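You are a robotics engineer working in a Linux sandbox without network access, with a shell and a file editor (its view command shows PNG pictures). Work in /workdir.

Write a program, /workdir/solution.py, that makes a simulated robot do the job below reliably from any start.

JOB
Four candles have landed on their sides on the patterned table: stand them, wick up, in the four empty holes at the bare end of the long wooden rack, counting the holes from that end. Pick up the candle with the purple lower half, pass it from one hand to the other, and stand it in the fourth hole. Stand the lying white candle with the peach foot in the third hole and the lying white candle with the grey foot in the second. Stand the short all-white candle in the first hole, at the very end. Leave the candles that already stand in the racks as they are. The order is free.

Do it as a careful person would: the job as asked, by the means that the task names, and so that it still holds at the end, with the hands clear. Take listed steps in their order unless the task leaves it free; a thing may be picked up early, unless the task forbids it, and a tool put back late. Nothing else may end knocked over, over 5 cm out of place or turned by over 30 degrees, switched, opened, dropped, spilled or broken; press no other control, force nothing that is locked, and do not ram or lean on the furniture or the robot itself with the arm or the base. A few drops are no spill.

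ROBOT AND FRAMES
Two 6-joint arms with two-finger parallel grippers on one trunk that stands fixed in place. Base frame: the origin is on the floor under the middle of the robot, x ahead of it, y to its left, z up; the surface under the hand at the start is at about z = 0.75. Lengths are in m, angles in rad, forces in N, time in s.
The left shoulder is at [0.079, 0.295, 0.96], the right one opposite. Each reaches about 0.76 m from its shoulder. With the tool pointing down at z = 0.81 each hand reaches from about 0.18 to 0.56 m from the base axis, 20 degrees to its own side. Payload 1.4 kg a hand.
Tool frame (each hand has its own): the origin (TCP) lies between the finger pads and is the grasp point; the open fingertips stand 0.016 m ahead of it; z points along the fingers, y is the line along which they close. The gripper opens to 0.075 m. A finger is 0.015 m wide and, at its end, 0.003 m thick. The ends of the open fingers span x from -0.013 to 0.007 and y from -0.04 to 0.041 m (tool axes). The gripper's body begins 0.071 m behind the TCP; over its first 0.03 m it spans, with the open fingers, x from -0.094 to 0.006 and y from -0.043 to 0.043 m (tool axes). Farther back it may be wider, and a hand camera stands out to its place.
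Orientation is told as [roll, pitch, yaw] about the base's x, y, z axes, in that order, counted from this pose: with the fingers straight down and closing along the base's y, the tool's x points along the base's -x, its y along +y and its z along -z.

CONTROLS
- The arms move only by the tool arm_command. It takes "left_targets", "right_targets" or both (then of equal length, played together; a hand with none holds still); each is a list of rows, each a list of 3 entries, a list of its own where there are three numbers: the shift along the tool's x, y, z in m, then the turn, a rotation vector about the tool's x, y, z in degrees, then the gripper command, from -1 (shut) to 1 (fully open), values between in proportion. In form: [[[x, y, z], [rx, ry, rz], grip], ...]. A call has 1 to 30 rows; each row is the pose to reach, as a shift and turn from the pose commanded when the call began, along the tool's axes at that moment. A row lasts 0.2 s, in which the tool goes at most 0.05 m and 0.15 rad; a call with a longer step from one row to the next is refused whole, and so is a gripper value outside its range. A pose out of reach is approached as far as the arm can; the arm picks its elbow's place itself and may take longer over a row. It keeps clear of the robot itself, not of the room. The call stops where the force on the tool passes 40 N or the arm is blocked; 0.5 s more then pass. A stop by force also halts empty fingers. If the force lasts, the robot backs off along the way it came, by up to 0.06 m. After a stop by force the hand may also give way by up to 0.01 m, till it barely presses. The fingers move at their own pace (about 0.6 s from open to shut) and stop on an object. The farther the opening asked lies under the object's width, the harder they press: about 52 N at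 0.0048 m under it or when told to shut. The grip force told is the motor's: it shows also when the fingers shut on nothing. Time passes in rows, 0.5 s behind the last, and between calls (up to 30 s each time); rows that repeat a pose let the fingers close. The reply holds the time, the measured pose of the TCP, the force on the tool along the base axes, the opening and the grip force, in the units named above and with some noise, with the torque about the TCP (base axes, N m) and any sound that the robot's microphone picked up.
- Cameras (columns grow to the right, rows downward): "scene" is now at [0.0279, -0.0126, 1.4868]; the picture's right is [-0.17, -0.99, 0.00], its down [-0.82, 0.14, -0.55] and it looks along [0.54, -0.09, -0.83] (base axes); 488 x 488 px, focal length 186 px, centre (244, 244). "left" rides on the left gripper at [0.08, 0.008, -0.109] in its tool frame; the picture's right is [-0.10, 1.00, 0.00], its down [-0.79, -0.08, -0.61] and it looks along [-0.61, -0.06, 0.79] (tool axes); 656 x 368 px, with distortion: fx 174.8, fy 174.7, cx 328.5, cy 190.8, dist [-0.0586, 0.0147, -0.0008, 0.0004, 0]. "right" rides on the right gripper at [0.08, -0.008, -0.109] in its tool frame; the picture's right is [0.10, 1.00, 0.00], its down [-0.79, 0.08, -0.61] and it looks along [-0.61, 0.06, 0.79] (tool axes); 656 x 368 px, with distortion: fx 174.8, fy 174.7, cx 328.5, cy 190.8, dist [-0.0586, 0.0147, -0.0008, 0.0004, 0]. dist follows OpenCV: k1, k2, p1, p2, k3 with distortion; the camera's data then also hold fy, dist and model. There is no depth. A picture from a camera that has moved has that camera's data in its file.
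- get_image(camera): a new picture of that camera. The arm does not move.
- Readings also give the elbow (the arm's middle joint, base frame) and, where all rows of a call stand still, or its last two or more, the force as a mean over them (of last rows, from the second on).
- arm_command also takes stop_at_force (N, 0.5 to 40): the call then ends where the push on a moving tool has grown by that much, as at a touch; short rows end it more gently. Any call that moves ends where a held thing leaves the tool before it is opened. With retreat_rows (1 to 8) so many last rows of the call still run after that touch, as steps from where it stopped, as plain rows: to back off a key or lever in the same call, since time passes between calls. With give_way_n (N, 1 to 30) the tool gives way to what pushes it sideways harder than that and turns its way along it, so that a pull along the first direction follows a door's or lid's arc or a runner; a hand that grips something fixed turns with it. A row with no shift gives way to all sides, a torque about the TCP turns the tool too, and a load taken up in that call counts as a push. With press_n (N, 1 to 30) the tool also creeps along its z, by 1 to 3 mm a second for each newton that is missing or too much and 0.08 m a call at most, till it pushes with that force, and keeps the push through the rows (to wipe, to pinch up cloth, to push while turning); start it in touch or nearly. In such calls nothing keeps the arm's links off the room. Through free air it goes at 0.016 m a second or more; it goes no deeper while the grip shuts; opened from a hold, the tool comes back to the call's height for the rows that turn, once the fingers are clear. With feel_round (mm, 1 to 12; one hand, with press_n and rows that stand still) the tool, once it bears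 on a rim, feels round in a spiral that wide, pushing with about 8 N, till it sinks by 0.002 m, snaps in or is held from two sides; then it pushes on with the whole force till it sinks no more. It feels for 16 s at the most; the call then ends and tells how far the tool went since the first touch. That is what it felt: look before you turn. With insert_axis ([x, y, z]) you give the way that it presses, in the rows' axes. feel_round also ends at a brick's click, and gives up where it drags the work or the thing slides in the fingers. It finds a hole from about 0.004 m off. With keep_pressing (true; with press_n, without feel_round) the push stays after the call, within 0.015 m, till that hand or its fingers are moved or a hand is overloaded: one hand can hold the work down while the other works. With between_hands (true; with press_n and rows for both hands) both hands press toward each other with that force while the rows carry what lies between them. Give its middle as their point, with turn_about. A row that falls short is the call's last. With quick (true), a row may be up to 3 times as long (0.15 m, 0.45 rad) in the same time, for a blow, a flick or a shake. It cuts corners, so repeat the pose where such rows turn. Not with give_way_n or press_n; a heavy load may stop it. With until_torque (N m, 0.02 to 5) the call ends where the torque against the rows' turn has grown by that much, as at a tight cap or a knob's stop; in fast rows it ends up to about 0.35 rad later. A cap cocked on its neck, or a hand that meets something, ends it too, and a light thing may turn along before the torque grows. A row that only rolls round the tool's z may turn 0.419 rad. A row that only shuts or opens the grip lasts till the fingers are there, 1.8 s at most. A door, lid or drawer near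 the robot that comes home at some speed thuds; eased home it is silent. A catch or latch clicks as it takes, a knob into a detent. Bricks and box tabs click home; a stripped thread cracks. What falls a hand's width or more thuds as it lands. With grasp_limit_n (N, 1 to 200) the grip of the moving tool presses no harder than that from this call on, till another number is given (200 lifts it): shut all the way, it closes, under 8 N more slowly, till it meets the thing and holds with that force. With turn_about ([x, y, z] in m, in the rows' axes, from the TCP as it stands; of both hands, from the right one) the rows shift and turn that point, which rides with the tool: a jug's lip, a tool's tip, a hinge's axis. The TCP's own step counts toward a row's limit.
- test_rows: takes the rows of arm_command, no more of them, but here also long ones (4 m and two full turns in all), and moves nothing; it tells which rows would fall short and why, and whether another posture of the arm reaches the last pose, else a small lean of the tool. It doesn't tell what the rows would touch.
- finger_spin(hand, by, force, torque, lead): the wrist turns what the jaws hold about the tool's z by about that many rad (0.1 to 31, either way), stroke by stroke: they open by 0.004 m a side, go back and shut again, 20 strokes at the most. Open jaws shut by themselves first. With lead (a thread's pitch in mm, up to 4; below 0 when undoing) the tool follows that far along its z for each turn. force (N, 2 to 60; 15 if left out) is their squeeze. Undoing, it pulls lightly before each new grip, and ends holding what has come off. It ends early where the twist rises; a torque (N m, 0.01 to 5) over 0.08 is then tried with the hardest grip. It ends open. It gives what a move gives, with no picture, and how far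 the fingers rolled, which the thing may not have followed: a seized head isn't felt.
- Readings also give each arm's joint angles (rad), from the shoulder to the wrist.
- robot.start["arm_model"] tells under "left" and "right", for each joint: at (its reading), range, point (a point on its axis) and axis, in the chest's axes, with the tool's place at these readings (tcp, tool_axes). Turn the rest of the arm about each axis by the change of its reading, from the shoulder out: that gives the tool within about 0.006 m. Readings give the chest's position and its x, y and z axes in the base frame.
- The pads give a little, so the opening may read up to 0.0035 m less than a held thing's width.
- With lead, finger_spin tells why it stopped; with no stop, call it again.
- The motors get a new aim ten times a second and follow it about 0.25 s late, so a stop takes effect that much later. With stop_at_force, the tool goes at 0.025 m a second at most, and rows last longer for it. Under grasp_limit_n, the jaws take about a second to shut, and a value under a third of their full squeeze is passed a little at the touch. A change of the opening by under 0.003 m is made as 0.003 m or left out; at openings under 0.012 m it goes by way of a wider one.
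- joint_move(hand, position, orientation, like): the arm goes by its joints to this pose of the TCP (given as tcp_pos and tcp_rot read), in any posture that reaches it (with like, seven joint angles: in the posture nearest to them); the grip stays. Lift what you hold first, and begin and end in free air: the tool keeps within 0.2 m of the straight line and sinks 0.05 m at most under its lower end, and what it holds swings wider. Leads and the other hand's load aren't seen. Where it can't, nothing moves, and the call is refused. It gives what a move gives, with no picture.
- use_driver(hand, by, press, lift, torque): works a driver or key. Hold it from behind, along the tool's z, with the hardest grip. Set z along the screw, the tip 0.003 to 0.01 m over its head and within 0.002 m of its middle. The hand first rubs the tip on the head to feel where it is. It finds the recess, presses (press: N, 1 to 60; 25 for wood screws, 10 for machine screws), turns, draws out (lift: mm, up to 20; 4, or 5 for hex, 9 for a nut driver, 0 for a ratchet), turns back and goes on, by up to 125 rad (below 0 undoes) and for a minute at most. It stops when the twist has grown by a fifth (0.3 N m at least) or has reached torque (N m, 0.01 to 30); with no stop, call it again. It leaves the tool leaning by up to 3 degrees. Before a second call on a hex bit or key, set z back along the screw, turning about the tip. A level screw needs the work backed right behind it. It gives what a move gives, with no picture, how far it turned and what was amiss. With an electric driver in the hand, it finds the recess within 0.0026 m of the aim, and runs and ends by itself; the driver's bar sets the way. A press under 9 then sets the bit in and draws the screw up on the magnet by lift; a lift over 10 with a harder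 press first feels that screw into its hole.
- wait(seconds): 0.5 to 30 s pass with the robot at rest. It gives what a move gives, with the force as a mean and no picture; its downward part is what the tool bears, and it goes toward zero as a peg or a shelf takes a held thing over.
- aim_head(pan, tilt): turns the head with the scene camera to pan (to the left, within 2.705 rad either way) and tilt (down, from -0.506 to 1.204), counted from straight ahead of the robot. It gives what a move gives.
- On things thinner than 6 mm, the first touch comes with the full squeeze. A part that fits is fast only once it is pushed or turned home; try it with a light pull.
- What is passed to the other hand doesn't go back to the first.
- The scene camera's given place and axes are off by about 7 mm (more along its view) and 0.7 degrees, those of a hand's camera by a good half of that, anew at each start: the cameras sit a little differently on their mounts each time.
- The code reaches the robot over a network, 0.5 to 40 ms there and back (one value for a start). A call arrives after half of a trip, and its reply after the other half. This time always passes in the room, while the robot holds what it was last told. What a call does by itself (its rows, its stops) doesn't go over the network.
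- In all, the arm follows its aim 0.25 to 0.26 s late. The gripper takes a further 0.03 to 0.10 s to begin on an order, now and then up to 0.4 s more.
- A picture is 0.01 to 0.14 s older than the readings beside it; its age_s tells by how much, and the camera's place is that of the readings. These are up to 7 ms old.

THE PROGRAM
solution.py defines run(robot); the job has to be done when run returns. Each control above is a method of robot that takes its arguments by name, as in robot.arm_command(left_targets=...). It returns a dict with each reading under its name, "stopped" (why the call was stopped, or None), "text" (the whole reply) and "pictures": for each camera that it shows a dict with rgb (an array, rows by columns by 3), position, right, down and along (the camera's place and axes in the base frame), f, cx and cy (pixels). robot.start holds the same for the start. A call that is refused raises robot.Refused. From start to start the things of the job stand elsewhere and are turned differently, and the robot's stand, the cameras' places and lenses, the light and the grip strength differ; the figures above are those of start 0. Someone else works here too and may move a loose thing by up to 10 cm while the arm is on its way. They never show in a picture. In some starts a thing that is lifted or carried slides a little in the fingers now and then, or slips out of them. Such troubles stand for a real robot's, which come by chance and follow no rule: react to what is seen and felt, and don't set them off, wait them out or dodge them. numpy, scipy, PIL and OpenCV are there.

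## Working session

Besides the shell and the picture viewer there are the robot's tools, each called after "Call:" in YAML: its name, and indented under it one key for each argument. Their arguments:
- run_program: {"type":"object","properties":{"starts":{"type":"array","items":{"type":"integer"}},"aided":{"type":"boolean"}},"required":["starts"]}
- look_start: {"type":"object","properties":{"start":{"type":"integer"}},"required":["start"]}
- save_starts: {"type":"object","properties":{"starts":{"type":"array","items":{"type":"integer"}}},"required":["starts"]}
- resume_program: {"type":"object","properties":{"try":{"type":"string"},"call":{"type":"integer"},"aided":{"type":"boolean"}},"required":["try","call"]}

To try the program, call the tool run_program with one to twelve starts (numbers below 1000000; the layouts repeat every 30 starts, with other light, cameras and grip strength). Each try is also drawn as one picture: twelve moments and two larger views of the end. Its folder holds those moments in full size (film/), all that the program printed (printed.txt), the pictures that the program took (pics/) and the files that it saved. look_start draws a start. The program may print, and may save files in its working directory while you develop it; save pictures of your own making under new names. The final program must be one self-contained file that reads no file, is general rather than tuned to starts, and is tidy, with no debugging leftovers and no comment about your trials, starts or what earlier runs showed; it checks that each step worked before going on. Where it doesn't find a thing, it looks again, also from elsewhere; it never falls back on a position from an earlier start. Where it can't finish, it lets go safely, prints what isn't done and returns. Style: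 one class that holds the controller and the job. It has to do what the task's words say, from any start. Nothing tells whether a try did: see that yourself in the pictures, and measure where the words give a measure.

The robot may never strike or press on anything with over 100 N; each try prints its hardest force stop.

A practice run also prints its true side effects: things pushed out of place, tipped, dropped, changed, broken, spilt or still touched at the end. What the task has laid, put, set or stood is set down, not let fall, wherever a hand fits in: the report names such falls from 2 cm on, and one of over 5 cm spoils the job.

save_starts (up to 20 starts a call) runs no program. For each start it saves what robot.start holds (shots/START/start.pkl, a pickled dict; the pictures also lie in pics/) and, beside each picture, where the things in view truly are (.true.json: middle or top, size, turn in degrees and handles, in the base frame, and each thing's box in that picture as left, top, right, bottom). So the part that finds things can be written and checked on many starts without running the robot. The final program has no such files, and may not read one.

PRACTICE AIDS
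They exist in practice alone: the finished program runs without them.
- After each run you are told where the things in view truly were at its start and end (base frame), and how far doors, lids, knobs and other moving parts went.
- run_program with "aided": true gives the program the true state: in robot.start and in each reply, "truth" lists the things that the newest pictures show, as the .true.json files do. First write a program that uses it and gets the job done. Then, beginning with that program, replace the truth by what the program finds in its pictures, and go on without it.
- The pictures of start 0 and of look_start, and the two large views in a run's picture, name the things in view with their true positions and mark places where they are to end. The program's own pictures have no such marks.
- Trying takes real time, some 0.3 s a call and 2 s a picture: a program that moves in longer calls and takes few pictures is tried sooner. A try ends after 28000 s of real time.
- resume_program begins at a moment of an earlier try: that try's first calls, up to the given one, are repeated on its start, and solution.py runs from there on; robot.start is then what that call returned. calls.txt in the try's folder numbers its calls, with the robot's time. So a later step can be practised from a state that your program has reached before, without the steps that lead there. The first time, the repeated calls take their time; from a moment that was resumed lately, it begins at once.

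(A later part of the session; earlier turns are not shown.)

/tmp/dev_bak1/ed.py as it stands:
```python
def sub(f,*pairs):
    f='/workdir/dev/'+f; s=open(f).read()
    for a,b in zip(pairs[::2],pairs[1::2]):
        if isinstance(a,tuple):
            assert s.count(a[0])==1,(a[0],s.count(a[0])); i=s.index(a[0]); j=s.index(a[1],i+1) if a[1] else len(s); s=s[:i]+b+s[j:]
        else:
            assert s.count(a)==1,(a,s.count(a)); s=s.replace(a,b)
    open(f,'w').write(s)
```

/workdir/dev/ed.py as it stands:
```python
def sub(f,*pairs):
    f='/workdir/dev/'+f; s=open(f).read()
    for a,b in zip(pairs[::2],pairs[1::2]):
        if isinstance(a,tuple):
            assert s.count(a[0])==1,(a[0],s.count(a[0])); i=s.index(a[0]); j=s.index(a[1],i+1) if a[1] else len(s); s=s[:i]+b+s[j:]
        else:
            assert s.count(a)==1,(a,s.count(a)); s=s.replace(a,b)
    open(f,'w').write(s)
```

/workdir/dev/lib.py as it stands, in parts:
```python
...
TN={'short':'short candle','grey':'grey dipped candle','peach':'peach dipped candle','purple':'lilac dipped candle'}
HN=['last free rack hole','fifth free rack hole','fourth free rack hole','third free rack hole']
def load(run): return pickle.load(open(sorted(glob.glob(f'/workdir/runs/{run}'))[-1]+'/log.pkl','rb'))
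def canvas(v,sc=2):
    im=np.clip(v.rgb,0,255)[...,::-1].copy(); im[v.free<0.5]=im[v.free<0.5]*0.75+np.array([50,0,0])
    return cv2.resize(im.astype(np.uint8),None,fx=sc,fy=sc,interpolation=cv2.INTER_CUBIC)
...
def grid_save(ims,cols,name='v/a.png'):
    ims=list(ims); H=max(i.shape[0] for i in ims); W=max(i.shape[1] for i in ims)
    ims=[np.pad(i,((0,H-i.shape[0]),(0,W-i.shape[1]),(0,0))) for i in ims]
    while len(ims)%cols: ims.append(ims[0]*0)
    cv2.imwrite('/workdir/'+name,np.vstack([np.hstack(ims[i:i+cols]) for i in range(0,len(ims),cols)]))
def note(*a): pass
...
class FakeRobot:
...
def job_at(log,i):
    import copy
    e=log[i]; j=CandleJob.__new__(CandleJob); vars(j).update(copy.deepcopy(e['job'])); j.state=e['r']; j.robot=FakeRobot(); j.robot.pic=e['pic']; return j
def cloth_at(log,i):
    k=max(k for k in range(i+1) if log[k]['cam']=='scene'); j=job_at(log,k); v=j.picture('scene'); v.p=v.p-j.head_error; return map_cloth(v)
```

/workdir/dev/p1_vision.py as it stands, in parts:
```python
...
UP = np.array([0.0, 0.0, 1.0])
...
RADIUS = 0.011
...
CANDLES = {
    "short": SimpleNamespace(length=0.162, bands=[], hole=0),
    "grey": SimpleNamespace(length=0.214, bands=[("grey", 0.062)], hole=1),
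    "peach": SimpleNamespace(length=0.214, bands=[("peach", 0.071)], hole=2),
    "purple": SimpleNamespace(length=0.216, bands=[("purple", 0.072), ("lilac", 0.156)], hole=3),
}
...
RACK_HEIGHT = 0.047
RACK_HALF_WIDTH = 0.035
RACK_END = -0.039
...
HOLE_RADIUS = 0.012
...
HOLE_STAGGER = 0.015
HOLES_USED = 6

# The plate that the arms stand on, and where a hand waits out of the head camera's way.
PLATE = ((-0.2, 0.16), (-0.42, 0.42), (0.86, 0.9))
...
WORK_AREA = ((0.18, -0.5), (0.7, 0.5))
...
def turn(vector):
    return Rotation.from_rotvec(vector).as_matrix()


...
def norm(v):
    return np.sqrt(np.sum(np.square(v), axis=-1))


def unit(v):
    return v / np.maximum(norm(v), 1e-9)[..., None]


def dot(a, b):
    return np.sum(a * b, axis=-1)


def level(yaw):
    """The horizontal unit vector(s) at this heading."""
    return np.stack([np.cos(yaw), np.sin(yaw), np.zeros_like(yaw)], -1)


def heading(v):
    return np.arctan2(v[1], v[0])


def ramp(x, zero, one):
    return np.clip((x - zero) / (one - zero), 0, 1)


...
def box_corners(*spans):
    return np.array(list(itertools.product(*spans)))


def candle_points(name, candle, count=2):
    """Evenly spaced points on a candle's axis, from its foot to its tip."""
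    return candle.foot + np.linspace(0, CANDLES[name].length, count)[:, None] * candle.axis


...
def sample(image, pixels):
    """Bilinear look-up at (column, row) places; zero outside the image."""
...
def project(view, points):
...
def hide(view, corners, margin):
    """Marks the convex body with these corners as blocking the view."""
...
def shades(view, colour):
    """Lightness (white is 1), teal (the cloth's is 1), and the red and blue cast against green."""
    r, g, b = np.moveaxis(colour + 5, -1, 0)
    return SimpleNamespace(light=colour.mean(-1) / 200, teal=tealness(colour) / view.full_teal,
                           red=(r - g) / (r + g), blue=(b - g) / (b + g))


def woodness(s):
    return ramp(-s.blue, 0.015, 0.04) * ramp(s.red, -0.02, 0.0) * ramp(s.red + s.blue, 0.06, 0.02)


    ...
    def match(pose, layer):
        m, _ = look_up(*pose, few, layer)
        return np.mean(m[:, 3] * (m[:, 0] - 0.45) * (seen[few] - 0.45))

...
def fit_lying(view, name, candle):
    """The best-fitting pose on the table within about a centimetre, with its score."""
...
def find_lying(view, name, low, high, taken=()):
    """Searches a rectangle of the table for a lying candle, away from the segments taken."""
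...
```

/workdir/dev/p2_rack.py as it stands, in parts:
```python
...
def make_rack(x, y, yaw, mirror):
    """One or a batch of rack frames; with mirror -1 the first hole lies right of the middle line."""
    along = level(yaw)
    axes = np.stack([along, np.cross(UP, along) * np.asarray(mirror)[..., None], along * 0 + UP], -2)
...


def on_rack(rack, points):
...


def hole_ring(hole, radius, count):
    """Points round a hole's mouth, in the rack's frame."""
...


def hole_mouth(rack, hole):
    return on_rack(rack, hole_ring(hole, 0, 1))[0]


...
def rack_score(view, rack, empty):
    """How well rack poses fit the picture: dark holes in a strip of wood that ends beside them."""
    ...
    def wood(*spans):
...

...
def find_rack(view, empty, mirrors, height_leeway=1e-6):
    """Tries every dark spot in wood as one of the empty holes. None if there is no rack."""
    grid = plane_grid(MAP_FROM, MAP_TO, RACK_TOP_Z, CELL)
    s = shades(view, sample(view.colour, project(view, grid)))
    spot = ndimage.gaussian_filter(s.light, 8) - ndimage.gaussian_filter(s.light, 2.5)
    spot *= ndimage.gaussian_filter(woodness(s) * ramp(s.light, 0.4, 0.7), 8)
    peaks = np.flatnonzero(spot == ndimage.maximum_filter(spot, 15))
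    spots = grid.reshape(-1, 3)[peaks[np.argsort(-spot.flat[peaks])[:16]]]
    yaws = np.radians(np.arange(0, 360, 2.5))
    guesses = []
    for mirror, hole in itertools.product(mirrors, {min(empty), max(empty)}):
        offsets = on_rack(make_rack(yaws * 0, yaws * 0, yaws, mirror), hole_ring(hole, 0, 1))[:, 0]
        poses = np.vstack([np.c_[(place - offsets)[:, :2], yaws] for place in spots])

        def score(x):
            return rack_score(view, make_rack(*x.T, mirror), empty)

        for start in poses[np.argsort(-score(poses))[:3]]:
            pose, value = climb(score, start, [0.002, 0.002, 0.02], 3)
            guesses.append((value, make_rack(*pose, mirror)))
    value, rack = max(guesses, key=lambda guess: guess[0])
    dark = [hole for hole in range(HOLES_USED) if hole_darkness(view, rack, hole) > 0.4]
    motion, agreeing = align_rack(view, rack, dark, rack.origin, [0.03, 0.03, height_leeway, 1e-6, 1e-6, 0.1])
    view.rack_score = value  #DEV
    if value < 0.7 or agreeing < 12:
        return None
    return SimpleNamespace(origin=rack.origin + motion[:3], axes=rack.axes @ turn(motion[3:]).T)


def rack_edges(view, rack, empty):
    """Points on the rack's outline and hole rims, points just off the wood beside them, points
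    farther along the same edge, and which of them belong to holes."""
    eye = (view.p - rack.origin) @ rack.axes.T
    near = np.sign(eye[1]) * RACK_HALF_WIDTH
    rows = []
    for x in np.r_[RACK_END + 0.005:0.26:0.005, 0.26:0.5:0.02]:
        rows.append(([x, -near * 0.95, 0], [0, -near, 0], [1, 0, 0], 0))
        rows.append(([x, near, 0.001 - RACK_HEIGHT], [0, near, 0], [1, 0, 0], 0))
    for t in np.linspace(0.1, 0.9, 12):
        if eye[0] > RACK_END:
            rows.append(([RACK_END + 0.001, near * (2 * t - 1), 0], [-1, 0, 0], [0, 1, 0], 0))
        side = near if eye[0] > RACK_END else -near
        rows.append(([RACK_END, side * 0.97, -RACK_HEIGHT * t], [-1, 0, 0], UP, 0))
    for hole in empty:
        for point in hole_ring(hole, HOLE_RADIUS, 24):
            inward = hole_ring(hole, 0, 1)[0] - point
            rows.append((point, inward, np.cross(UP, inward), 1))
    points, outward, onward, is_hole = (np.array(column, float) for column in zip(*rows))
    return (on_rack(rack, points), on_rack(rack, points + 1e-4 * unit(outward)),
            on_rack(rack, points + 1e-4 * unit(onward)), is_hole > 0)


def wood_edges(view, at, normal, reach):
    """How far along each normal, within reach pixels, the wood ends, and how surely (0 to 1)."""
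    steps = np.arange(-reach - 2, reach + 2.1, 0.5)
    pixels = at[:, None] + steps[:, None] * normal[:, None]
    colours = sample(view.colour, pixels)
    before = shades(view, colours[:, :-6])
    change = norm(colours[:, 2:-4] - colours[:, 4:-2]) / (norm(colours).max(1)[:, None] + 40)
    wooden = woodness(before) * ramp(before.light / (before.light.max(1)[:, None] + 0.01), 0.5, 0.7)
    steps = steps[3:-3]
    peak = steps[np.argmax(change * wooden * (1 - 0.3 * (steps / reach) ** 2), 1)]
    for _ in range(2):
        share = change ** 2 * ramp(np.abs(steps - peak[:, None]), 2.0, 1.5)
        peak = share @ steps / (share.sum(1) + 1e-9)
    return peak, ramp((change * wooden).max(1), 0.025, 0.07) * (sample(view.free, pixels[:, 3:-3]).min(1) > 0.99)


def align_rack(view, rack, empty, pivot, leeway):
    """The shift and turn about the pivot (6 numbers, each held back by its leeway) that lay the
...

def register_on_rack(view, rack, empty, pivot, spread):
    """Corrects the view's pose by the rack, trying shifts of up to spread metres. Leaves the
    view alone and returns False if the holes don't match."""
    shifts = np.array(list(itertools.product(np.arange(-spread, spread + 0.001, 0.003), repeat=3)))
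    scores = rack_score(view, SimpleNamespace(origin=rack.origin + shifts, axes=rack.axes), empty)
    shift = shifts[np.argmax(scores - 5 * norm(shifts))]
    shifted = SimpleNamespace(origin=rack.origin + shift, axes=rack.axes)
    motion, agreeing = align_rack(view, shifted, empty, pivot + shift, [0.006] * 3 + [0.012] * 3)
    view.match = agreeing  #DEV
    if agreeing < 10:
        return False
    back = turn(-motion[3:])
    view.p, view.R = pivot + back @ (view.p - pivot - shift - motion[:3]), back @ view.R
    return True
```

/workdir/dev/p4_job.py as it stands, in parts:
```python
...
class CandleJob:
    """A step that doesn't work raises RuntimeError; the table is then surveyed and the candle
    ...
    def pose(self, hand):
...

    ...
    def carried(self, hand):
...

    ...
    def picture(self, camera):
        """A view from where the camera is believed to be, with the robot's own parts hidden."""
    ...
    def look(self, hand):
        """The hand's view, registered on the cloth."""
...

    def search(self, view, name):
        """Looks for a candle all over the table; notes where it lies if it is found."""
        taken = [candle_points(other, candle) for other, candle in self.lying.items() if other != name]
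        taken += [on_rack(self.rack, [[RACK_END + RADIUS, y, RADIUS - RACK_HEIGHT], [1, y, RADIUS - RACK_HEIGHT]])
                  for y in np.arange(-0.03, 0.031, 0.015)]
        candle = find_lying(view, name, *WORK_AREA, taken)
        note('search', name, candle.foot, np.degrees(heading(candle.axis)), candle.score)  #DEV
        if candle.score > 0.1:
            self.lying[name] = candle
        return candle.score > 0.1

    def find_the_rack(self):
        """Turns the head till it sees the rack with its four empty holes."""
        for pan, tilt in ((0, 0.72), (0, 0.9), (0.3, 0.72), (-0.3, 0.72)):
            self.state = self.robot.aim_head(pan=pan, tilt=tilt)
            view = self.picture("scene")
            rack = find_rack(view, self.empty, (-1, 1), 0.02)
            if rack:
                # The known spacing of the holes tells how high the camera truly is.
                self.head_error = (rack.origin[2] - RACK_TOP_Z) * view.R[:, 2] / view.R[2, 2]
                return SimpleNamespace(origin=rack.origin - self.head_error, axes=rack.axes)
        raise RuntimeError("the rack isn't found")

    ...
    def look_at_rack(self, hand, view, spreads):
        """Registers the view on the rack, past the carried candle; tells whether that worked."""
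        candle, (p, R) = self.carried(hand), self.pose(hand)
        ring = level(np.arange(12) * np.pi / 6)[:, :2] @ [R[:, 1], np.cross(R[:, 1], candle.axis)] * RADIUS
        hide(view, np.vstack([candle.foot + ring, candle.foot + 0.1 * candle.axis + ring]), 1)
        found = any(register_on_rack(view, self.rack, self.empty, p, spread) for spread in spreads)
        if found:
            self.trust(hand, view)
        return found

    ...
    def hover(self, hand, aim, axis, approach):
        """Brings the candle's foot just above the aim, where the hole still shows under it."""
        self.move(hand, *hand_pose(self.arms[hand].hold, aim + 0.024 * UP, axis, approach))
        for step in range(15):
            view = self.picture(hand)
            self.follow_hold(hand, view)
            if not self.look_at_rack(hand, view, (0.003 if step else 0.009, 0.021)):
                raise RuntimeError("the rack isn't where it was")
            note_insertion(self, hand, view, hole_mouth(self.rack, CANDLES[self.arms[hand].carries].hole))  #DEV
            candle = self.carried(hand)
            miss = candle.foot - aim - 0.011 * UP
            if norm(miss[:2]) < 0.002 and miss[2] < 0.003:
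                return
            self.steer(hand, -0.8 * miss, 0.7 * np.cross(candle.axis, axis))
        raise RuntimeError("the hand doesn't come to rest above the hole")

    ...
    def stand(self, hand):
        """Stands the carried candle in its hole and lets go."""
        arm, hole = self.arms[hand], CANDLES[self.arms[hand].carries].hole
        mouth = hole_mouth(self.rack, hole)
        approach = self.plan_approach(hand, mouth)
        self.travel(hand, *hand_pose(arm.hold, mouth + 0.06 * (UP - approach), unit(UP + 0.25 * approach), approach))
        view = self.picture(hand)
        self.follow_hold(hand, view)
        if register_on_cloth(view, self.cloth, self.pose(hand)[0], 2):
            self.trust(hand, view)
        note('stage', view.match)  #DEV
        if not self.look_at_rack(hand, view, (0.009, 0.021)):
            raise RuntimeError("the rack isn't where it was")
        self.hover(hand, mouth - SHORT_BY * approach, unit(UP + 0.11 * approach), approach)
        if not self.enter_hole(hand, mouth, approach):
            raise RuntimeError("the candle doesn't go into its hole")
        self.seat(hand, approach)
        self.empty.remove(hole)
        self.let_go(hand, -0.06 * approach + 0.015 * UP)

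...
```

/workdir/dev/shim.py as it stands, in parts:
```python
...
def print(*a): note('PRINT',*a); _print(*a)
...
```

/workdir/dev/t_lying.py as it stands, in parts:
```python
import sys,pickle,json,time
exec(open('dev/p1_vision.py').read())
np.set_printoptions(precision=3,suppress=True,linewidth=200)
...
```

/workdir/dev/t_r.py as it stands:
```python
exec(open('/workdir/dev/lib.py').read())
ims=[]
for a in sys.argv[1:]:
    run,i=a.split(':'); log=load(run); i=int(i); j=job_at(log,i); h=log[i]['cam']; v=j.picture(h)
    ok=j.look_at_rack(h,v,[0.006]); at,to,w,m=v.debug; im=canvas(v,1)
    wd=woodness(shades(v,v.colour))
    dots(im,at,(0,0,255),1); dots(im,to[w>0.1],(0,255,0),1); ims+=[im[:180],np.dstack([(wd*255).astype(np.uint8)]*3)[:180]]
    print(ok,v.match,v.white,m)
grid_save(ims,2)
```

View /workdir/v/a.png

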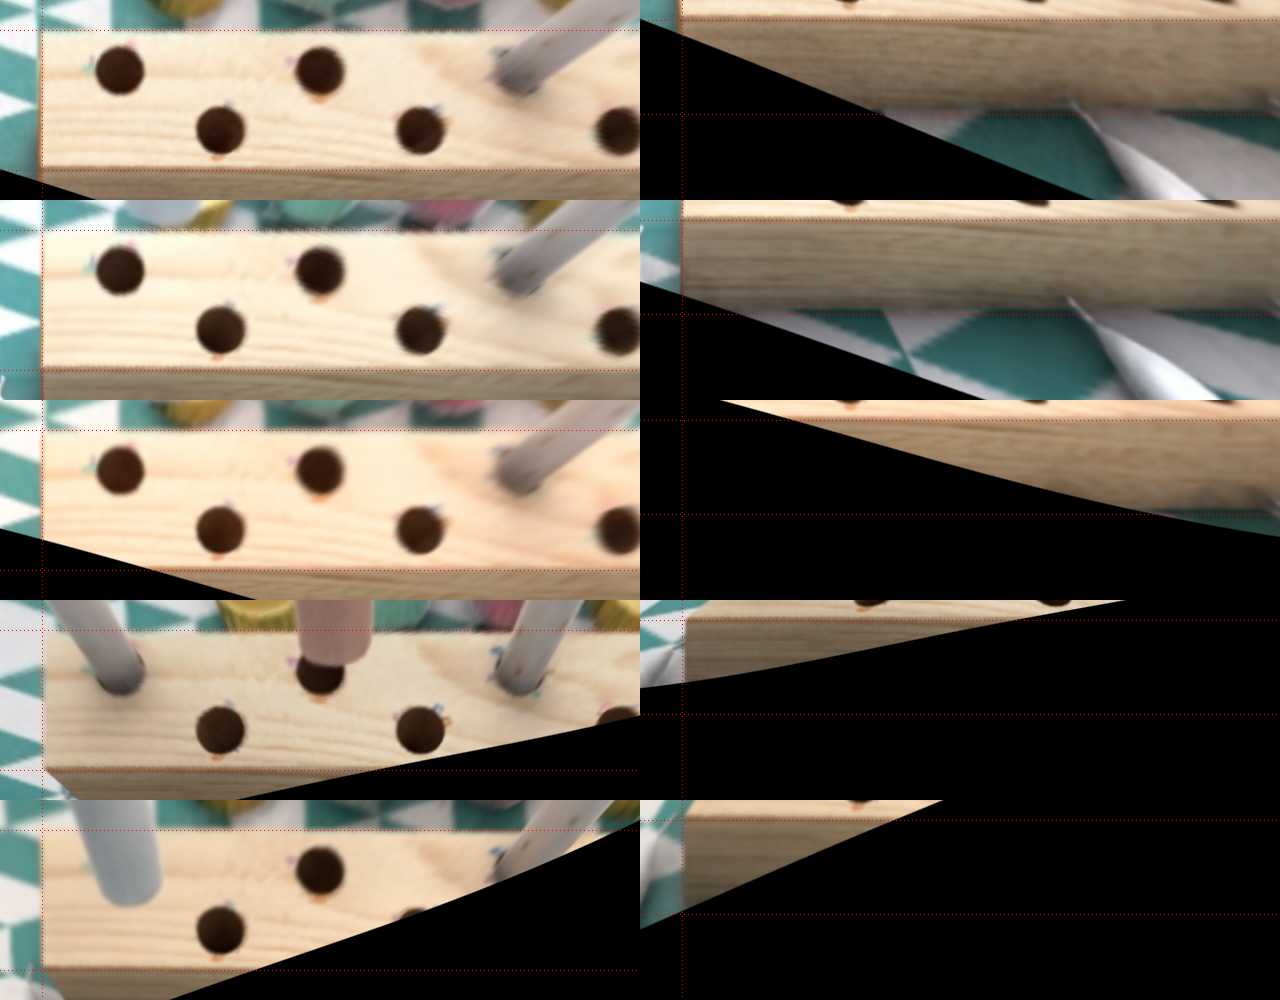

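```bash
cd /workdir/dev; cat > t_r3.py <<'E'
exec(open('/workdir/dev/lib.py').read())
rng=np.random.default_rng(0); rows=[]
for run in sorted(sum((glob.glob('/workdir/runs/'+a) for a in sys.argv[1:]),[])):
    log=load(os.path.basename(run)); prev=None
    for i,e in enumerate(log):
        tag=e['tag'][-1]
        first=tag!=prev; prev=tag
        if tag not in('stand','hover','enter_hole') or not(first or i%6==0): continue
        h=e['cam']; res=[]
        for k in range(4):
            j=job_at(log,i); a=j.arms[h]
            if k:
                big=tag!='enter_hole'
                a.shift=a.shift+rng.normal(0,0.003 if big else 0.001,3); a.twist=a.twist@turn(rng.normal(0,0.03 if big else 0.005,3))
            v=j.picture(h); ok=j.look_at_rack(h,v,[0.009,0.021] if tag!='enter_hole' else [0]); c=j.carried(h)
            res.append(np.r_[c.foot*1000,np.degrees(c.axis[:2]),ok,v.match])
        res=np.array(res); d=np.abs(res-np.median(res,0)).max(0)
        rows.append((a.carries,tag,norm(d[:3]),norm(d[3:5]),res[:,5].mean()))
        if norm(d[:3])>2.5 or norm(d[3:5])>2 or res[:,5].min()<1:
            if os.environ.get('V'): print(run[-12:],i,rows[-1][:2],d[:5].round(1),res[:,6].round())
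for n in CANDLES:
  for t in('stand','hover','enter_hole'):
    r=np.array([x[2:] for x in rows if x[0]==n and x[1]==t]); print(n,t,len(r),'median',np.median(r[:,:2],0).round(2),'p90',np.percentile(r[:,:2],90,0).round(2),'max',r[:,:2].max(0).round(1),'ok',r[:,2].mean().round(2))
E
python t_r3.py '013_*'; cat > e.py <<'E'
from ed import sub
sub('p2_rack.py',
('def rack_edges(','def register_on_rack'),
'''def rack_edges(view, rack, empty):
    """Points on the rack's edges and hole rims, points just off the wood beside them, points
    farther along the same edge, and which of them belong to empty holes."""
    eye = (view.p - rack.origin) @ rack.axes.T
    near = np.sign(eye[1]) * (RACK_HALF_WIDTH - 0.001)
    rows = []
    for x in np.r_[RACK_END + 0.005:0.26:0.005, 0.26:0.5:0.02]:
        rows.append(([x, -near, 0], [0, -near, 0], [1, 0, 0], 0))
        rows.append(([x, near, 0], [0, near, 0], [1, 0, 0], 0))
        rows.append(([x, near, 0.001 - RACK_HEIGHT], [0, near, 0], [1, 0, 0], 0))
    for t in np.linspace(0.1, 0.9, 16):
        if eye[0] > RACK_END:
            rows.append(([RACK_END + 0.001, near * (2 * t - 1), 0], [-1, 0, 0], [0, 1, 0], 0))
        side = near if eye[0] > RACK_END else -near
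        rows.append(([RACK_END + 0.001, side, -RACK_HEIGHT * t], [-1, 0, 0], UP, 0))
    for hole in range(HOLES_USED):
        for point in hole_ring(hole, HOLE_RADIUS, 24):
            inward = hole_ring(hole, 0, 1)[0] - point
            if hole in empty or unit(inward[:2]) @ unit((point - eye)[:2]) > 0.4:
                rows.append((point, inward, np.cross(UP, inward), hole in empty))
    points, outward, onward, is_hole = (np.array(column, float) for column in zip(*rows))
    return (on_rack(rack, points), on_rack(rack, points + 1e-4 * unit(outward)),
            on_rack(rack, points + 1e-4 * unit(onward)), is_hole > 0)


def wood_edges(view, at, normal, is_hole, reach):
    """How far along each normal, within reach pixels, the wood ends, and how surely (0 to 1)."""
    steps = np.arange(-reach - 2, reach + 2.1, 0.5)
    pixels = at[:, None] + steps[:, None] * normal[:, None]
    colours, free = sample(view.colour, pixels), sample(view.free, pixels) > 0.99
    s = shades(view, colours)
    change = norm(colours[:, 2:-4] - colours[:, 4:-2]) / (norm(colours).max(1)[:, None] + 40)
    change += 2 * np.maximum(s.blue[:, 4:-2] - s.blue[:, 2:-4], 0) * ~is_hole[:, None]
    # The inside of a hole is dark wood, which doesn't count.
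    lit = ramp(s.light / (s.light.max(1)[:, None] + 0.01), 0.5, 0.7)
    strength = change * (woodness(s) * np.where(is_hole[:, None], lit, 1))[:, :-6] * free[:, :-6] * free[:, 6:]
    steps = steps[3:-3]
    peak = steps[np.argmax(np.minimum(strength, 0.07 + 0.3 * strength) * (1 - 0.4 * (steps / reach) ** 2), 1)]
    for _ in range(2):
        share = change ** 2 * ramp(np.abs(steps - peak[:, None]), 2.0, 1.5)
        peak = share @ steps / (share.sum(1) + 1e-9)
    return peak, ramp(strength.max(1), 0.025, 0.07) * free[:, 3:-3][:, np.abs(steps) < 2].all(1)


def align_rack(view, rack, empty, pivot, leeway, reaches):
    """The shift and turn about the pivot (6 numbers, each held back by its leeway) that lay the
    rack's edges onto those in the picture, sought within ever fewer pixels; then how many points
    agree, on the rims of empty holes and in all."""
    points, outside, onward, is_hole = rack_edges(view, rack, empty)

    def pixels(where, motion):
        return project(view, (where - pivot) @ turn(motion[3:6]).T + pivot + motion[:3])

    motion = np.zeros(8)
    for reach in reaches:
        at = pixels(points, motion)
        normal = unit(pixels(onward, motion) - at) @ [[0, 1], [-1, 0]]
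        normal *= np.sign(dot(normal, pixels(outside, motion) - at))[:, None]
        offset, trust = wood_edges(view, at, normal, is_hole, reach)
        slopes = [dot(pixels(points, motion + 1e-5 * e) - at, normal) / 1e-5 for e in np.eye(8)[:6]]
        # The last two unknowns are the pixels by which glare widens the wood.
        J = np.column_stack(slopes + [is_hole, ~is_hole])
        stiffness, step = 1 / np.r_[leeway, 0.5, 0.3] ** 2, np.zeros(8)
        for width in (0.6 * reach, 0.4 * reach, 0.3 * reach):
            error = offset - J[:, 6:] @ motion[6:]
            weight = trust * np.where(is_hole, 1, 0.3) / (1 + ((error - J @ step) / width) ** 2) ** 2
            step = np.linalg.solve(J.T @ (J * weight[:, None]) + np.diag(stiffness),
                                   J.T @ (weight * error) - stiffness * motion)
        motion += step
    view.debug = (at, at + normal * offset[:, None], weight, motion)  #DEV
    agree = trust * (np.abs(offset) < 1.2)
    return motion[:6], agree[is_hole].sum(), agree.sum()


''',
('''    motion, agreeing = align_rack(view, shifted''','''    back = turn'''),
'''    reaches = (16, 12, 9, 6, 4, 3, 2, 2) if spread else (6, 4, 3, 2, 2)
    motion, on_holes, in_all = align_rack(view, shifted, empty, pivot + shift, [0.006] * 3 + [0.015] * 3, reaches)
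    view.match = round(on_holes) * 1000 + round(in_all)  #DEV
    if in_all < 50 or (spread and on_holes < 10):
        return False
''',
'''    motion, agreeing = align_rack(view, rack, dark, rack.origin, [0.03, 0.03, height_leeway, 1e-6, 1e-6, 0.1])
''','''    leeway = [0.03, 0.03, height_leeway, 1e-6, 1e-6, 0.1]
    motion, agreeing, _ = align_rack(view, rack, dark, rack.origin, leeway, (4, 3, 3, 2, 2))
''')
E
python e.py; V=1 python t_r3.py '013_*'
```

```text
short stand 5 median [2.08 1.01] p90 [9.21 3.63] max [10.4  3.9] ok 1.0
short hover 6 median [0.73 0.47] p90 [2.68 3.22] max [2.9 5.2] ok 1.0
short enter_hole 10 median [0.15 0.09] p90 [0.4  0.22] max [1.6 0.2] ok 1.0
grey stand 4 median [7.87 3.75] p90 [10.69  4.19] max [11.6  4.4] ok 1.0
grey hover 4 median [3.05 2.5 ] p90 [5.41 3.58] max [6.4 4. ] ok 1.0
grey enter_hole 13 median [0.11 0.12] p90 [0.32 0.2 ] max [0.6 0.2] ok 1.0
peach stand 4 median [4.16 3.14] p90 [5.82 4.01] max [6.2 4.3] ok 1.0
peach hover 6 median [0.9  1.53] p90 [2.35 1.9 ] max [2.4 2.2] ok 1.0
peach enter_hole 7 median [0.06 0.11] p90 [0.08 0.11] max [0.1 0.1] ok 1.0
purple stand 5 median [7.53 3.19] p90 [12.95  4.74] max [16.   5.6] ok 1.0
purple hover 8 median [5.14 2.67] p90 [9.84 4.67] max [11.7  5.3] ok 1.0
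purple enter_hole 18 median [0.34 0.19] p90 [1.   0.42] max [1.8 0.6] ok 0.89
/013_start12 36 ('grey', 'stand') [1.9 0.2 3.1 2.4 0.1] [72260. 72243. 72260. 72184.]
/013_start12 56 ('purple', 'stand') [3.1 3.  4.2 5.8 5.3] [23072. 22063. 27195. 23208.]
/013_start12 57 ('purple', 'hover') [5.7 1.3 6.6 1.5 1.6] [12049. 16058. 17053. 15046.]
/013_start12 60 ('purple', 'hover') [7.3 3.9 6.8 1.6 2.5] [12061. 15061. 13057. 13045.]
/013_start12 61 ('purple', 'enter_hole') [0.9 0.8 0.8 0.3 0.7] [13047. 15052. 14047. 13045.]
/013_start12 66 ('purple', 'enter_hole') [1.6 1.3 0.8 0.2 0.2] [14047. 14048. 14044. 14045.]
/013_start12 72 ('purple', 'enter_hole') [1.7 3.  0.7 0.3 0.4] [6054. 9056. 4050. 8059.]
/013_start12 78 ('purple', 'enter_hole') [1.9 0.9 2.2 0.3 0.7] [2054. 3042. 2046. 3056.]
s/013_start2 42 ('grey', 'hover') [3.4 0.6 1.7 0.6 0.3] [72229. 72230. 72210. 72229.]
s/013_start2 83 ('purple', 'hover') [6.6 0.9 4.9 1.1 1.4] [26139. 24101. 26137. 22116.]
s/013_start2 84 ('purple', 'hover') [0.7 0.1 0.1 2.1 0.2] [27147. 29147. 27146. 29111.]
s/013_start3 41 ('grey', 'stand') [2.6 0.9 4.5 3.2 0.1] [58215. 58215. 59166. 58214.]
s/013_start3 66 ('purple', 'stand') [ 6.4 11.7  2.6  1.8  1.7] [33203. 33167. 33203. 25149.]
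s/013_start7 35 ('grey', 'stand') [1.2 2.5 0.5 0.4 0.6] [35172. 35170. 33161. 35171.]
s/013_start7 36 ('grey', 'hover') [1.7 0.2 2.5 2.6 1.1] [24105. 24099. 24107. 24070.]
s/013_start7 59 ('purple', 'hover') [3.2 0.2 2.4 0.9 0.6] [21153. 21129. 21149. 21135.]
s/013_start7 60 ('purple', 'hover') [10.1  1.   8.3  2.   3.1] [22149. 22150. 12051. 20143.]
s/013_start7 108 ('purple', 'stand') [3.  4.7 0.7 0.8 0.7] [23223. 23223. 23201. 23218.]
short stand 5 median [1.53 0.41] p90 [1.67 0.96] max [1.8 1.2] ok 1.0
short hover 6 median [0.59 0.33] p90 [1.03 1.22] max [1.2 1.8] ok 1.0
short enter_hole 10 median [0.12 0.05] p90 [0.55 0.08] max [2.3 0.1] ok 1.0
grey stand 4 median [3.22 1.53] p90 [4.78 2.94] max [5.3 3.2] ok 1.0
grey hover 4 median [2.29 1.22] p90 [3.61 2.37] max [3.9 2.8] ok 1.0
grey enter_hole 13 median [0.12 0.06] p90 [0.2  0.11] max [0.2 0.1] ok 1.0
peach stand 4 median [1.23 0.94] p90 [1.42 1.1 ] max [1.5 1.2] ok 1.0
peach hover 6 median [0.41 0.69] p90 [0.96 1.04] max [1.1 1.2] ok 1.0
peach enter_hole 7 median [0.05 0.06] p90 [0.09 0.14] max [0.1 0.2] ok 1.0
purple stand 5 median [5.64 1.43] p90 [10.55  5.71] max [13.5  7.9] ok 1.0
purple hover 8 median [6.12 1.97] p90 [11.39  3.16] max [13.1  3.7] ok 0.91
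purple enter_hole 18 median [0.27 0.14] p90 [2.47 0.58] max [3.5 0.8] ok 0.86
```

```bash
cd /workdir/dev; cat > e.py <<'E'
from ed import sub
sub('p2_rack.py',
('def register_on_rack',None),
'''def register_on_rack(view, rack, empty, pivot, spread):
    """Corrects the view's pose by the rack. With a spread, shifts of up to that many metres and
    some turns about the pivot are tried. Leaves the view alone and returns False if the rack
    doesn't match."""
    def attempt(swing):
        axes, origin = rack.axes @ turn(swing).T, pivot + turn(swing) @ (rack.origin - pivot)
        shifts = box_corners(*[np.linspace(-spread, spread, 1 + int(spread / 0.002))] * 3)
        scores = rack_score(view, SimpleNamespace(origin=origin + shifts, axes=axes), empty)
        shift = shifts[np.argmax(scores - 5 * norm(shifts))]
        guess = SimpleNamespace(origin=origin + shift, axes=axes)
        reaches = (16, 12, 9, 6, 4, 3, 2, 2) if spread else (6, 4, 3, 2, 2)
        motion, on_holes, in_all = align_rack(view, guess, empty, pivot + shift, [0.006] * 3 + [0.02] * 3, reaches)
        return in_all + 2 * on_holes, on_holes, shift + motion[:3], turn(motion[3:]) @ turn(swing)

    swings = np.vstack([np.zeros((1, 3))] + [box_corners(*[(-0.035, 0.035)] * 3)] * (spread > 0))
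    agreeing, on_holes, shift, swing = max(map(attempt, swings), key=lambda result: result[0])
    view.match = round(on_holes) * 1000 + round(agreeing)  #DEV
    if agreeing < 80 or (spread and on_holes < 10):
        return False
    view.p, view.R = pivot + (view.p - pivot - shift) @ swing, swing.T @ view.R
    return True
''')
sub('p4_job.py','self.rack, self.empty, p, spread)','self.rack, self.empty, candle.foot, spread)',
'candle, (p, R) = self.carried(hand), self.pose(hand)\n        ring','candle, R = self.carried(hand), self.pose(hand)[1]\n        ring',
'(0.003 if step else 0.009, 0.021)','(0.008, 0.02) if step == 0 else (0, 0.008, 0.02)','(0.009, 0.021)','(0.008, 0.02)')
sub('t_r3.py','[0.009,0.021]','[0.008,0.02]')
E
python e.py; time V=1 python t_r3.py '013_*'; python t_r.py 013_start12:56 013_start12:58 013_start7:60 013_start12:72
```

```text
/013_start12 56 ('purple', 'stand') [2.3 1.  1.4 1.6 0.1] [27268. 25230. 27268. 27268.]
/013_start12 61 ('purple', 'enter_hole') [0.9 0.8 0.8 0.3 0.8] [13076. 15080. 14076. 13073.]
/013_start12 66 ('purple', 'enter_hole') [1.8 1.5 0.6 0.2 0.2] [13070. 13084. 14074. 14074.]
/013_start12 72 ('purple', 'enter_hole') [1.2 1.5 1.1 0.6 0.7] [ 6067.  9075.  5060. 10081.]
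/013_start12 78 ('purple', 'enter_hole') [1.3 0.4 1.2 0.3 0.5] [2059. 3051. 2056. 3059.]
s/013_start2 82 ('purple', 'stand') [1.4 2.5 1.5 0.7 0.4] [30265. 30265. 29266. 29266.]
s/013_start7 59 ('purple', 'hover') [2.2 0.4 1.9 0.9 0.4] [21199. 21195. 21200. 21198.]
short stand 5 median [1.39 0.53] p90 [2.02 1.21] max [2.2 1.6] ok 1.0
short hover 6 median [0.48 0.24] p90 [0.92 0.4 ] max [1.2 0.5] ok 1.0
short enter_hole 10 median [0.09 0.03] p90 [0.69 0.11] max [2.1 0.1] ok 1.0
grey stand 4 median [1.53 0.5 ] p90 [1.99 1.  ] max [2.  1.2] ok 1.0
grey hover 4 median [0.62 0.51] p90 [0.71 0.67] max [0.7 0.7] ok 1.0
grey enter_hole 13 median [0.07 0.04] p90 [0.15 0.07] max [0.2 0.1] ok 1.0
peach stand 4 median [0.53 0.28] p90 [0.82 0.48] max [0.9 0.6] ok 1.0
peach hover 6 median [0.24 0.27] p90 [0.32 0.42] max [0.4 0.4] ok 1.0
peach enter_hole 7 median [0.03 0.03] p90 [0.09 0.13] max [0.2 0.2] ok 1.0
purple stand 5 median [1.98 0.59] p90 [3.09 1.24] max [3.2 1.6] ok 1.0
purple hover 8 median [0.43 0.55] p90 [2.17 1.02] max [2.9 1.1] ok 1.0
purple enter_hole 18 median [0.21 0.09] p90 [1.95 0.66] max [2.4 0.9] ok 0.82
True 27267 [210.691 205.133 204.006] [-0.001 -0.007  0.001  0.005 -0.005 -0.022  0.041  0.022]
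True 20204 [225.284 218.326 217.122] [ 0.007  0.002 -0.002 -0.039  0.009  0.014 -0.029 -0.053]
True 22195 [248.494 252.227 253.185] [-0.004  0.002  0.004 -0.063 -0.03   0.01  -0.113 -0.023]
True 18201 [226.396 219.953 218.725] [ 0.     0.002  0.001 -0.014 -0.002  0.01   0.356  0.021]
real	0m53.604s
user	0m53.619s
sys	0m0.131s
```

View /workdir/v/a.png

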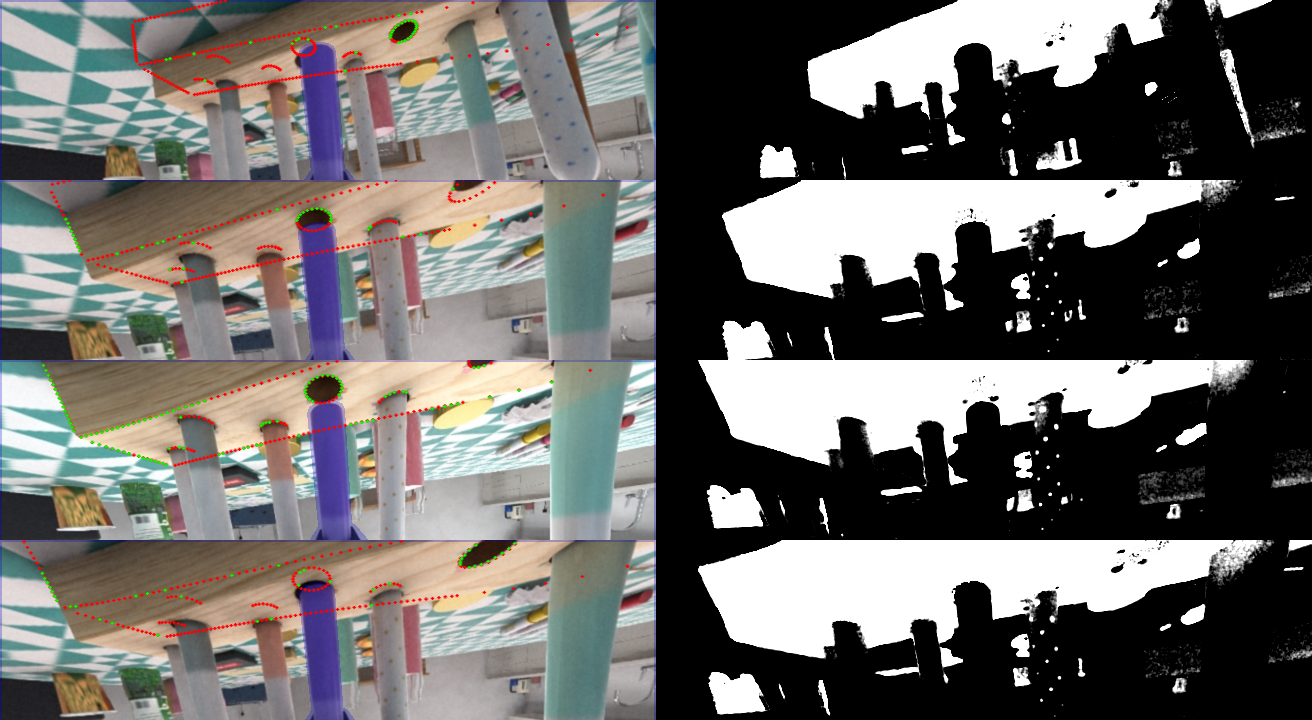

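```bash
cd /workdir/dev; cat > e.py <<'E'
from ed import sub
sub('p2_rack.py','agreeing < 80','agreeing < 110')
sub('p4_job.py',
('''    def search(self, view, name):''','''    def find_the_rack'''),
'''    def search(self, view, name):
        """Looks for a candle all over the table; notes where it lies if it is found."""
        for hole in set(range(FULL_HOLES)) - set(self.empty):
            ring = hole_ring(hole, 0.014 if hole < HOLES_USED else 0.035, 8)
            hide(view, on_rack(self.rack, np.vstack([ring, ring + 0.18 * UP])), 0)
        taken = [candle_points(other, candle) for other, candle in self.lying.items() if other != name]
        taken += [on_rack(self.rack, box_corners((RACK_END + RADIUS, 1), [y], [RADIUS - RACK_HEIGHT]))
                  for y in np.arange(-0.03, 0.031, 0.015)]
        candle = find_lying(view, name, *WORK_AREA, taken)
        note('search', name, candle.foot, np.degrees(heading(candle.axis)), candle.score)  #DEV
        if candle.score > 0.1:
            self.lying[name] = candle
        return candle.score > 0.1

''')
sub('p1_vision.py','HOLES_USED = 6\n','HOLES_USED = 6\nFULL_HOLES = 16\n')
E
python e.py; cat > t_f.py <<'E'
exec(open('/workdir/dev/lib.py').read())
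import multiprocessing as mp
cv2.setNumThreads(1)
def shot(n):
    st=pickle.load(open(f'/workdir/shots/{n}/start.pkl','rb')); tr=json.load(open(f'/workdir/shots/{n}/pics/000_scene.true.json')); tr=tr if isinstance(tr,list) else tr['things']
    r=FakeRobot(); r.start=st; r.pic=st['pictures']['scene']; j=CandleJob(r); T={t['name']:t for t in tr}
    c=T['end drying rack']['centre'] if 'end drying rack' in T else None
    if c is None: return None
    j.rack=make_rack(np.float64(c[0]-0.001),np.float64(c[1]-0.232),np.float64(np.pi/2),-1)
    return j,T,np.zeros(3),'scene'
def logged(run,i):
    log=load(run); j=job_at(log,i); T={t['name']:t for t in log[i]['truth']}; T0={t['name']:t for t in log[1]['truth']}
    off=hole_mouth(log[1]['job']['rack'],1)-T0[HN[1]]['top']; off[2]=0
    if log[i]['cam']!='scene': j.cloth=cloth_at(log,i)
    else: j.empty=log[min(i+1,len(log)-1)]['job']['empty']
    return j,T,off,log[i]['cam']
def one(case):
    x=shot(case[0]) if len(case)==1 else logged(*case[:2])
    if x is None: return []
    j,T,off,cam=x
    if len(case)==3: j.robot.pic=dict(j.robot.pic,rgb=np.clip(j.robot.pic['rgb']*case[2],0,255).astype(np.uint8))
    if cam=='scene': v=j.picture('scene'); v.p=v.p-j.head_error
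    else: v=j.look(cam)
    j.lying={}; out=[]
    for name in ("purple", "peach", "grey", "short"):
        j.search(v,name); t=T.get(TN[name])
        if t is None or t['centre'][2]>0.8:
            j.lying.pop(name,None); out.append((case,name,None,max(f.score for f in v.found),0,v.white.mean(),None)); continue
        good=lambda f: norm(f.foot+f.axis*t['size'][2]/2-t['centre']-off)<0.022
        ts=max([f.score for f in v.found if good(f)],default=-1); fb=max([f for f in v.found if not good(f)],key=lambda f:f.score,default=None)
        free=sample(v.free,project(v,np.array(t['centre'])+off+np.linspace(-0.1,0.09,10)[:,None]*[1,0,0])).mean()
        out.append((case,name,ts,fb.score if fb else -1,free,v.white.mean(),fb and np.r_[fb.foot[:2],heading(fb.axis)].round(2)))
    return out
if __name__=='__main__':
    cases=[]
    if 'shots' in sys.argv: cases+=[(int(os.path.basename(d)),) for d in sorted(glob.glob('/workdir/shots/*'))]
    for a in sys.argv[2:]:
      for run in sorted(glob.glob('/workdir/runs/'+a)):
        run=os.path.basename(run); log=load(run)
        if sys.argv[1]=='scene': cases+=[(run,i) for i,e in enumerate(log) if e['cam']=='scene' and i][:4]
        if sys.argv[1]=='over': cases+=[(run,1,g) for g in(1.15,1.3)]
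        if sys.argv[1]=='hand': cases+=[(run,i) for i,e in enumerate(log) if 'look_down_on' in e['tag']][:5]
    R=sum(mp.Pool(2).map(one,cases),[])
    for name in CANDLES:
        r=np.array([x[2:5] for x in R if x[1]==name and x[2] is not None and x[4]>0.85]); f=np.array([x[3] for x in R if x[1]==name])
        if len(r): print(name,len(r),'true pct0/10/50',np.percentile(r[:,0],[0,10,50]).round(2),'false 50/90/100',np.percentile(f,[50,90,100]).round(2))
    bad=[x for x in R if (x[2] is not None and x[4]>0.85 and x[2]<max(x[3]+0.05,0.13)) or x[3]>0.2]
    for x in bad[:int(os.environ.get('N',14))]: print(x[0],x[1],x[2] and round(x[2],2),round(x[3],2),round(x[4],1),round(x[5]),x[6])
    print(len(bad),'bad')
E
time python t_f.py shots; time python t_f.py scene '012_*' '013_*'
```

```text
short 36 true pct0/10/50 [-1.   -1.    0.43] false 50/90/100 [0.22 0.38 0.45]
grey 30 true pct0/10/50 [-1.  -1.   0.4] false 50/90/100 [0.12 0.24 0.34]
peach 8 true pct0/10/50 [0.33 0.35 0.38] false 50/90/100 [0.16 0.23 0.25]
purple 16 true pct0/10/50 [0.26 0.27 0.32] false 50/90/100 [0.06 0.11 0.27]
(0,) grey 0.39 0.22 1.0 245 [0.26 0.   0.  ]
(0,) short 0.43 0.37 1.0 245 [ 0.46  0.   -3.13]
(1,) short 0.42 0.36 1.0 238 [ 0.42  0.02 -3.12]
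(10,) grey -1 0.05 1.0 231 [ 0.8  -0.41 -2.88]
(10,) short -1 0.45 0.6 231 [0.5  0.01 3.13]
(11,) short 0.41 0.38 1.0 223 [ 0.42 -0.04 -3.13]
(12,) short 0.39 0.34 1.0 255 [ 0.41 -0.08 -3.11]
(13,) short 0.4 0.36 1.0 220 [ 0.42 -0.11 -3.14]
(14,) grey -1 0.25 0.4 219 [ 0.21 -0.1   0.01]
(14,) short -1 0.1 1.0 219 [ 0.28 -0.34  1.82]
(15,) grey 0.45 0.25 1.0 230 [ 0.22 -0.05  0.02]
(16,) peach 0.38 0.22 1.0 249 [0.51 0.21 3.12]
(16,) grey 0.41 0.21 1.0 249 [ 0.21 -0.01  0.01]
(16,) short 0.47 0.39 1.0 249 [ 0.41 -0.   -3.14]
57 bad
short 9 true pct0/10/50 [0.31 0.38 0.45] false 50/90/100 [0.17 0.36 0.39]
grey 29 true pct0/10/50 [0.2  0.2  0.42] false 50/90/100 [0.11 0.21 0.23]
peach 22 true pct0/10/50 [-1.  -1.   0.4] false 50/90/100 [0.03 0.12 0.25]
purple 32 true pct0/10/50 [-1.   -0.88  0.33] false 50/90/100 [0.07 0.14 0.14]
('012_start0', 6) grey 0.39 0.23 1.0 242 [0.2  0.04 0.05]
('012_start0', 6) short 0.4 0.3 1.0 242 [0.45 0.04 3.06]
('012_start7', 1) grey 0.45 0.22 1.0 227 [ 0.21 -0.03  0.01]
('012_start7', 1) short 0.49 0.39 1.0 227 [ 0.42 -0.03 -3.13]
('013_start12', 1) short 0.39 0.33 1.0 255 [ 0.41 -0.08 -3.12]
('013_start12', 16) short None 0.22 0 255 None
('013_start19', 1) purple -1 0.14 1.0 256 [ 0.19  0.13 -1.57]
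('013_start19', 1) peach -1 0.02 1.0 256 [ 0.13  0.22 -0.25]
('013_start19', 1) short 0.31 0.3 1.0 256 [0.45 0.17 3.12]
('013_start19', 18) purple -1 0.14 1.0 256 [ 0.19  0.13 -1.57]
('013_start19', 18) peach -1 0.09 1.0 256 [ 0.67  0.19 -1.24]
('013_start19', 18) short None 0.31 0 256 None
('013_start19', 19) purple -1 0.14 1.0 256 [ 0.19 -0.06  1.57]
('013_start19', 19) peach -1 0.09 1.0 256 [ 0.68  0.19 -1.25]
28 bad
real	1m50.950s
user	3m38.773s
sys	0m0.570s

real	1m28.217s
user	2m53.693s
sys	0m0.739s
```

```bash
cd /workdir/dev; cat > t_f2.py <<'E'
exec(open('/workdir/dev/t_f.py').read().split("if __name__")[0])
ims=[]
for case in eval(sys.argv[1]):
    j,T,off,cam=shot(case[0]) if len(case)==1 else logged(*case[:2])
    if len(case)==3: j.robot.pic=dict(j.robot.pic,rgb=np.clip(j.robot.pic['rgb']*case[2],0,255).astype(np.uint8))
    if cam=='scene': v=j.picture('scene'); v.p=v.p-j.head_error
    else: v=j.look(cam)
    j.search(v,'short')
    print(case,v.white.round(),round(v.full_teal,2))
    for name in CANDLES:
        t=T.get(TN[name])
        if t is None or t['centre'][2]>0.8: continue
        c=fit_lying(v,name,SimpleNamespace(foot=t['centre']+off-[t['size'][2]/2,0,0],axis=level(0.0)))
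        o=[]
        for al in (0.02,0.05,0.1,0.13):
            s=shades(v,sample(v.colour,project(v,c.foot+np.array([[al-0.005],[al],[al+0.005]])*c.axis))); o.append(' '.join(f'{x.mean():.2f}' for x in(s.light,s.teal,s.red,s.blue)))
        print(' ',name,round(c.score,2),' | '.join(o))
    px=project(v,np.array([0.36,0.03,0.75])).astype(int); ims.append(canvas(v,2)[max(2*px[1]-150,0):2*px[1]+150,max(2*px[0]-200,0):2*px[0]+200])
grid_save(ims,4)
E
python t_f2.py "[(10,),(14,),('013_start19',1),('013_start12',1)]"; python - <<'E'
import pickle,glob,numpy as np
o=[]
for d in glob.glob('/workdir/shots/*'):
    s=pickle.load(open(d+'/start.pkl','rb')); o.append([int(d.split('/')[-1])]+[round(100*float((s['pictures'][c]['rgb'].min(2)>=250).mean())) for c in('scene','left','right')])
print(sorted(o,key=lambda x:-x[1])[:10]); print(sorted(o,key=lambda x:-max(x[2:]))[:4])
E
```

```text
(10,) [234. 232. 226.] 0.22
  short 0.23 0.73 -0.05 0.01 0.00 | 1.06 -0.02 0.01 0.01 | 1.07 -0.01 0.00 0.00 | 1.06 -0.01 0.01 0.01
  grey 0.42 0.69 0.13 -0.03 0.00 | 0.74 0.09 -0.02 0.00 | 1.05 -0.01 0.01 0.01 | 1.07 -0.01 0.00 0.01
  peach 0.1 0.84 -0.62 0.12 -0.04 | 0.88 -0.60 0.11 -0.04 | 1.02 -0.02 0.01 0.01 | 1.00 -0.03 0.01 0.01
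  purple 0.04 0.49 0.73 -0.13 0.07 | 0.62 0.18 0.05 0.16 | 0.87 -0.03 0.06 0.10 | 0.95 -0.04 0.05 0.08
(14,) [220. 220. 219.] 0.25
  short 0.45 1.04 -0.03 0.01 0.01 | 1.10 -0.01 0.01 0.01 | 1.09 -0.02 0.01 0.00 | 1.09 -0.01 0.01 0.00
  grey 0.21 0.69 0.11 -0.02 0.01 | 0.75 0.09 -0.02 0.00 | 1.03 -0.01 0.01 0.01 | 1.05 -0.01 0.01 0.01
  peach 0.05 0.86 -0.64 0.13 -0.05 | 0.85 -0.63 0.13 -0.05 | 0.97 -0.04 0.01 0.01 | 0.91 -0.00 0.00 0.00
  purple 0.23 0.73 0.04 0.11 0.21 | 0.76 0.04 0.10 0.20 | 0.96 -0.03 0.06 0.10 | 0.98 -0.03 0.06 0.09
('013_start19', 1) [255. 256. 256.] 0.23
  short 0.31 1.00 -0.01 0.00 0.00 | 1.00 -0.00 0.00 0.00 | 1.00 -0.00 0.00 -0.00 | 1.00 -0.00 0.00 -0.00
  grey 0.2 0.81 0.10 -0.02 0.00 | 0.93 0.08 -0.02 0.00 | 1.00 -0.01 0.00 -0.00 | 1.00 -0.01 0.00 -0.00
  peach 0.02 0.93 -0.24 0.03 -0.04 | 0.95 -0.15 0.01 -0.04 | 1.00 -0.01 0.00 0.00 | 1.00 -0.01 0.00 0.00
  purple -0.16 0.50 0.53 -0.05 0.13 | 0.91 -0.17 0.10 0.12 | 0.99 -0.03 0.01 0.01 | 1.00 -0.01 0.00 0.00
('013_start12', 1) [255. 256. 256.] 0.26
  short 0.39 1.00 -0.01 0.00 0.00 | 1.00 -0.01 0.00 0.00 | 1.00 -0.01 0.00 -0.00 | 1.00 -0.01 0.00 0.00
  grey 0.45 0.76 0.07 -0.02 -0.00 | 0.82 0.06 -0.02 -0.00 | 1.00 -0.01 0.00 0.00 | 1.00 -0.01 0.00 0.00
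  peach 0.35 0.85 -0.49 0.10 -0.06 | 0.88 -0.38 0.07 -0.05 | 1.00 -0.01 0.00 -0.00 | 1.00 -0.01 0.00 0.00
  purple 0.18 0.81 -0.01 0.11 0.20 | 0.84 -0.05 0.11 0.17 | 0.98 -0.04 0.02 0.02 | 0.99 -0.03 0.02 0.01
[[12, 9, 0, 1], [19, 8, 15, 0], [39, 4, 0, 0], [46, 4, 0, 0], [32, 4, 3, 0], [16, 4, 0, 8], [8, 3, 0, 5], [9, 3, 0, 0], [30, 3, 0, 0], [0, 3, 0, 5]]
[[19, 8, 15, 0], [49, 1, 0, 11], [5, 0, 0, 10], [35, 0, 0, 10]]
```

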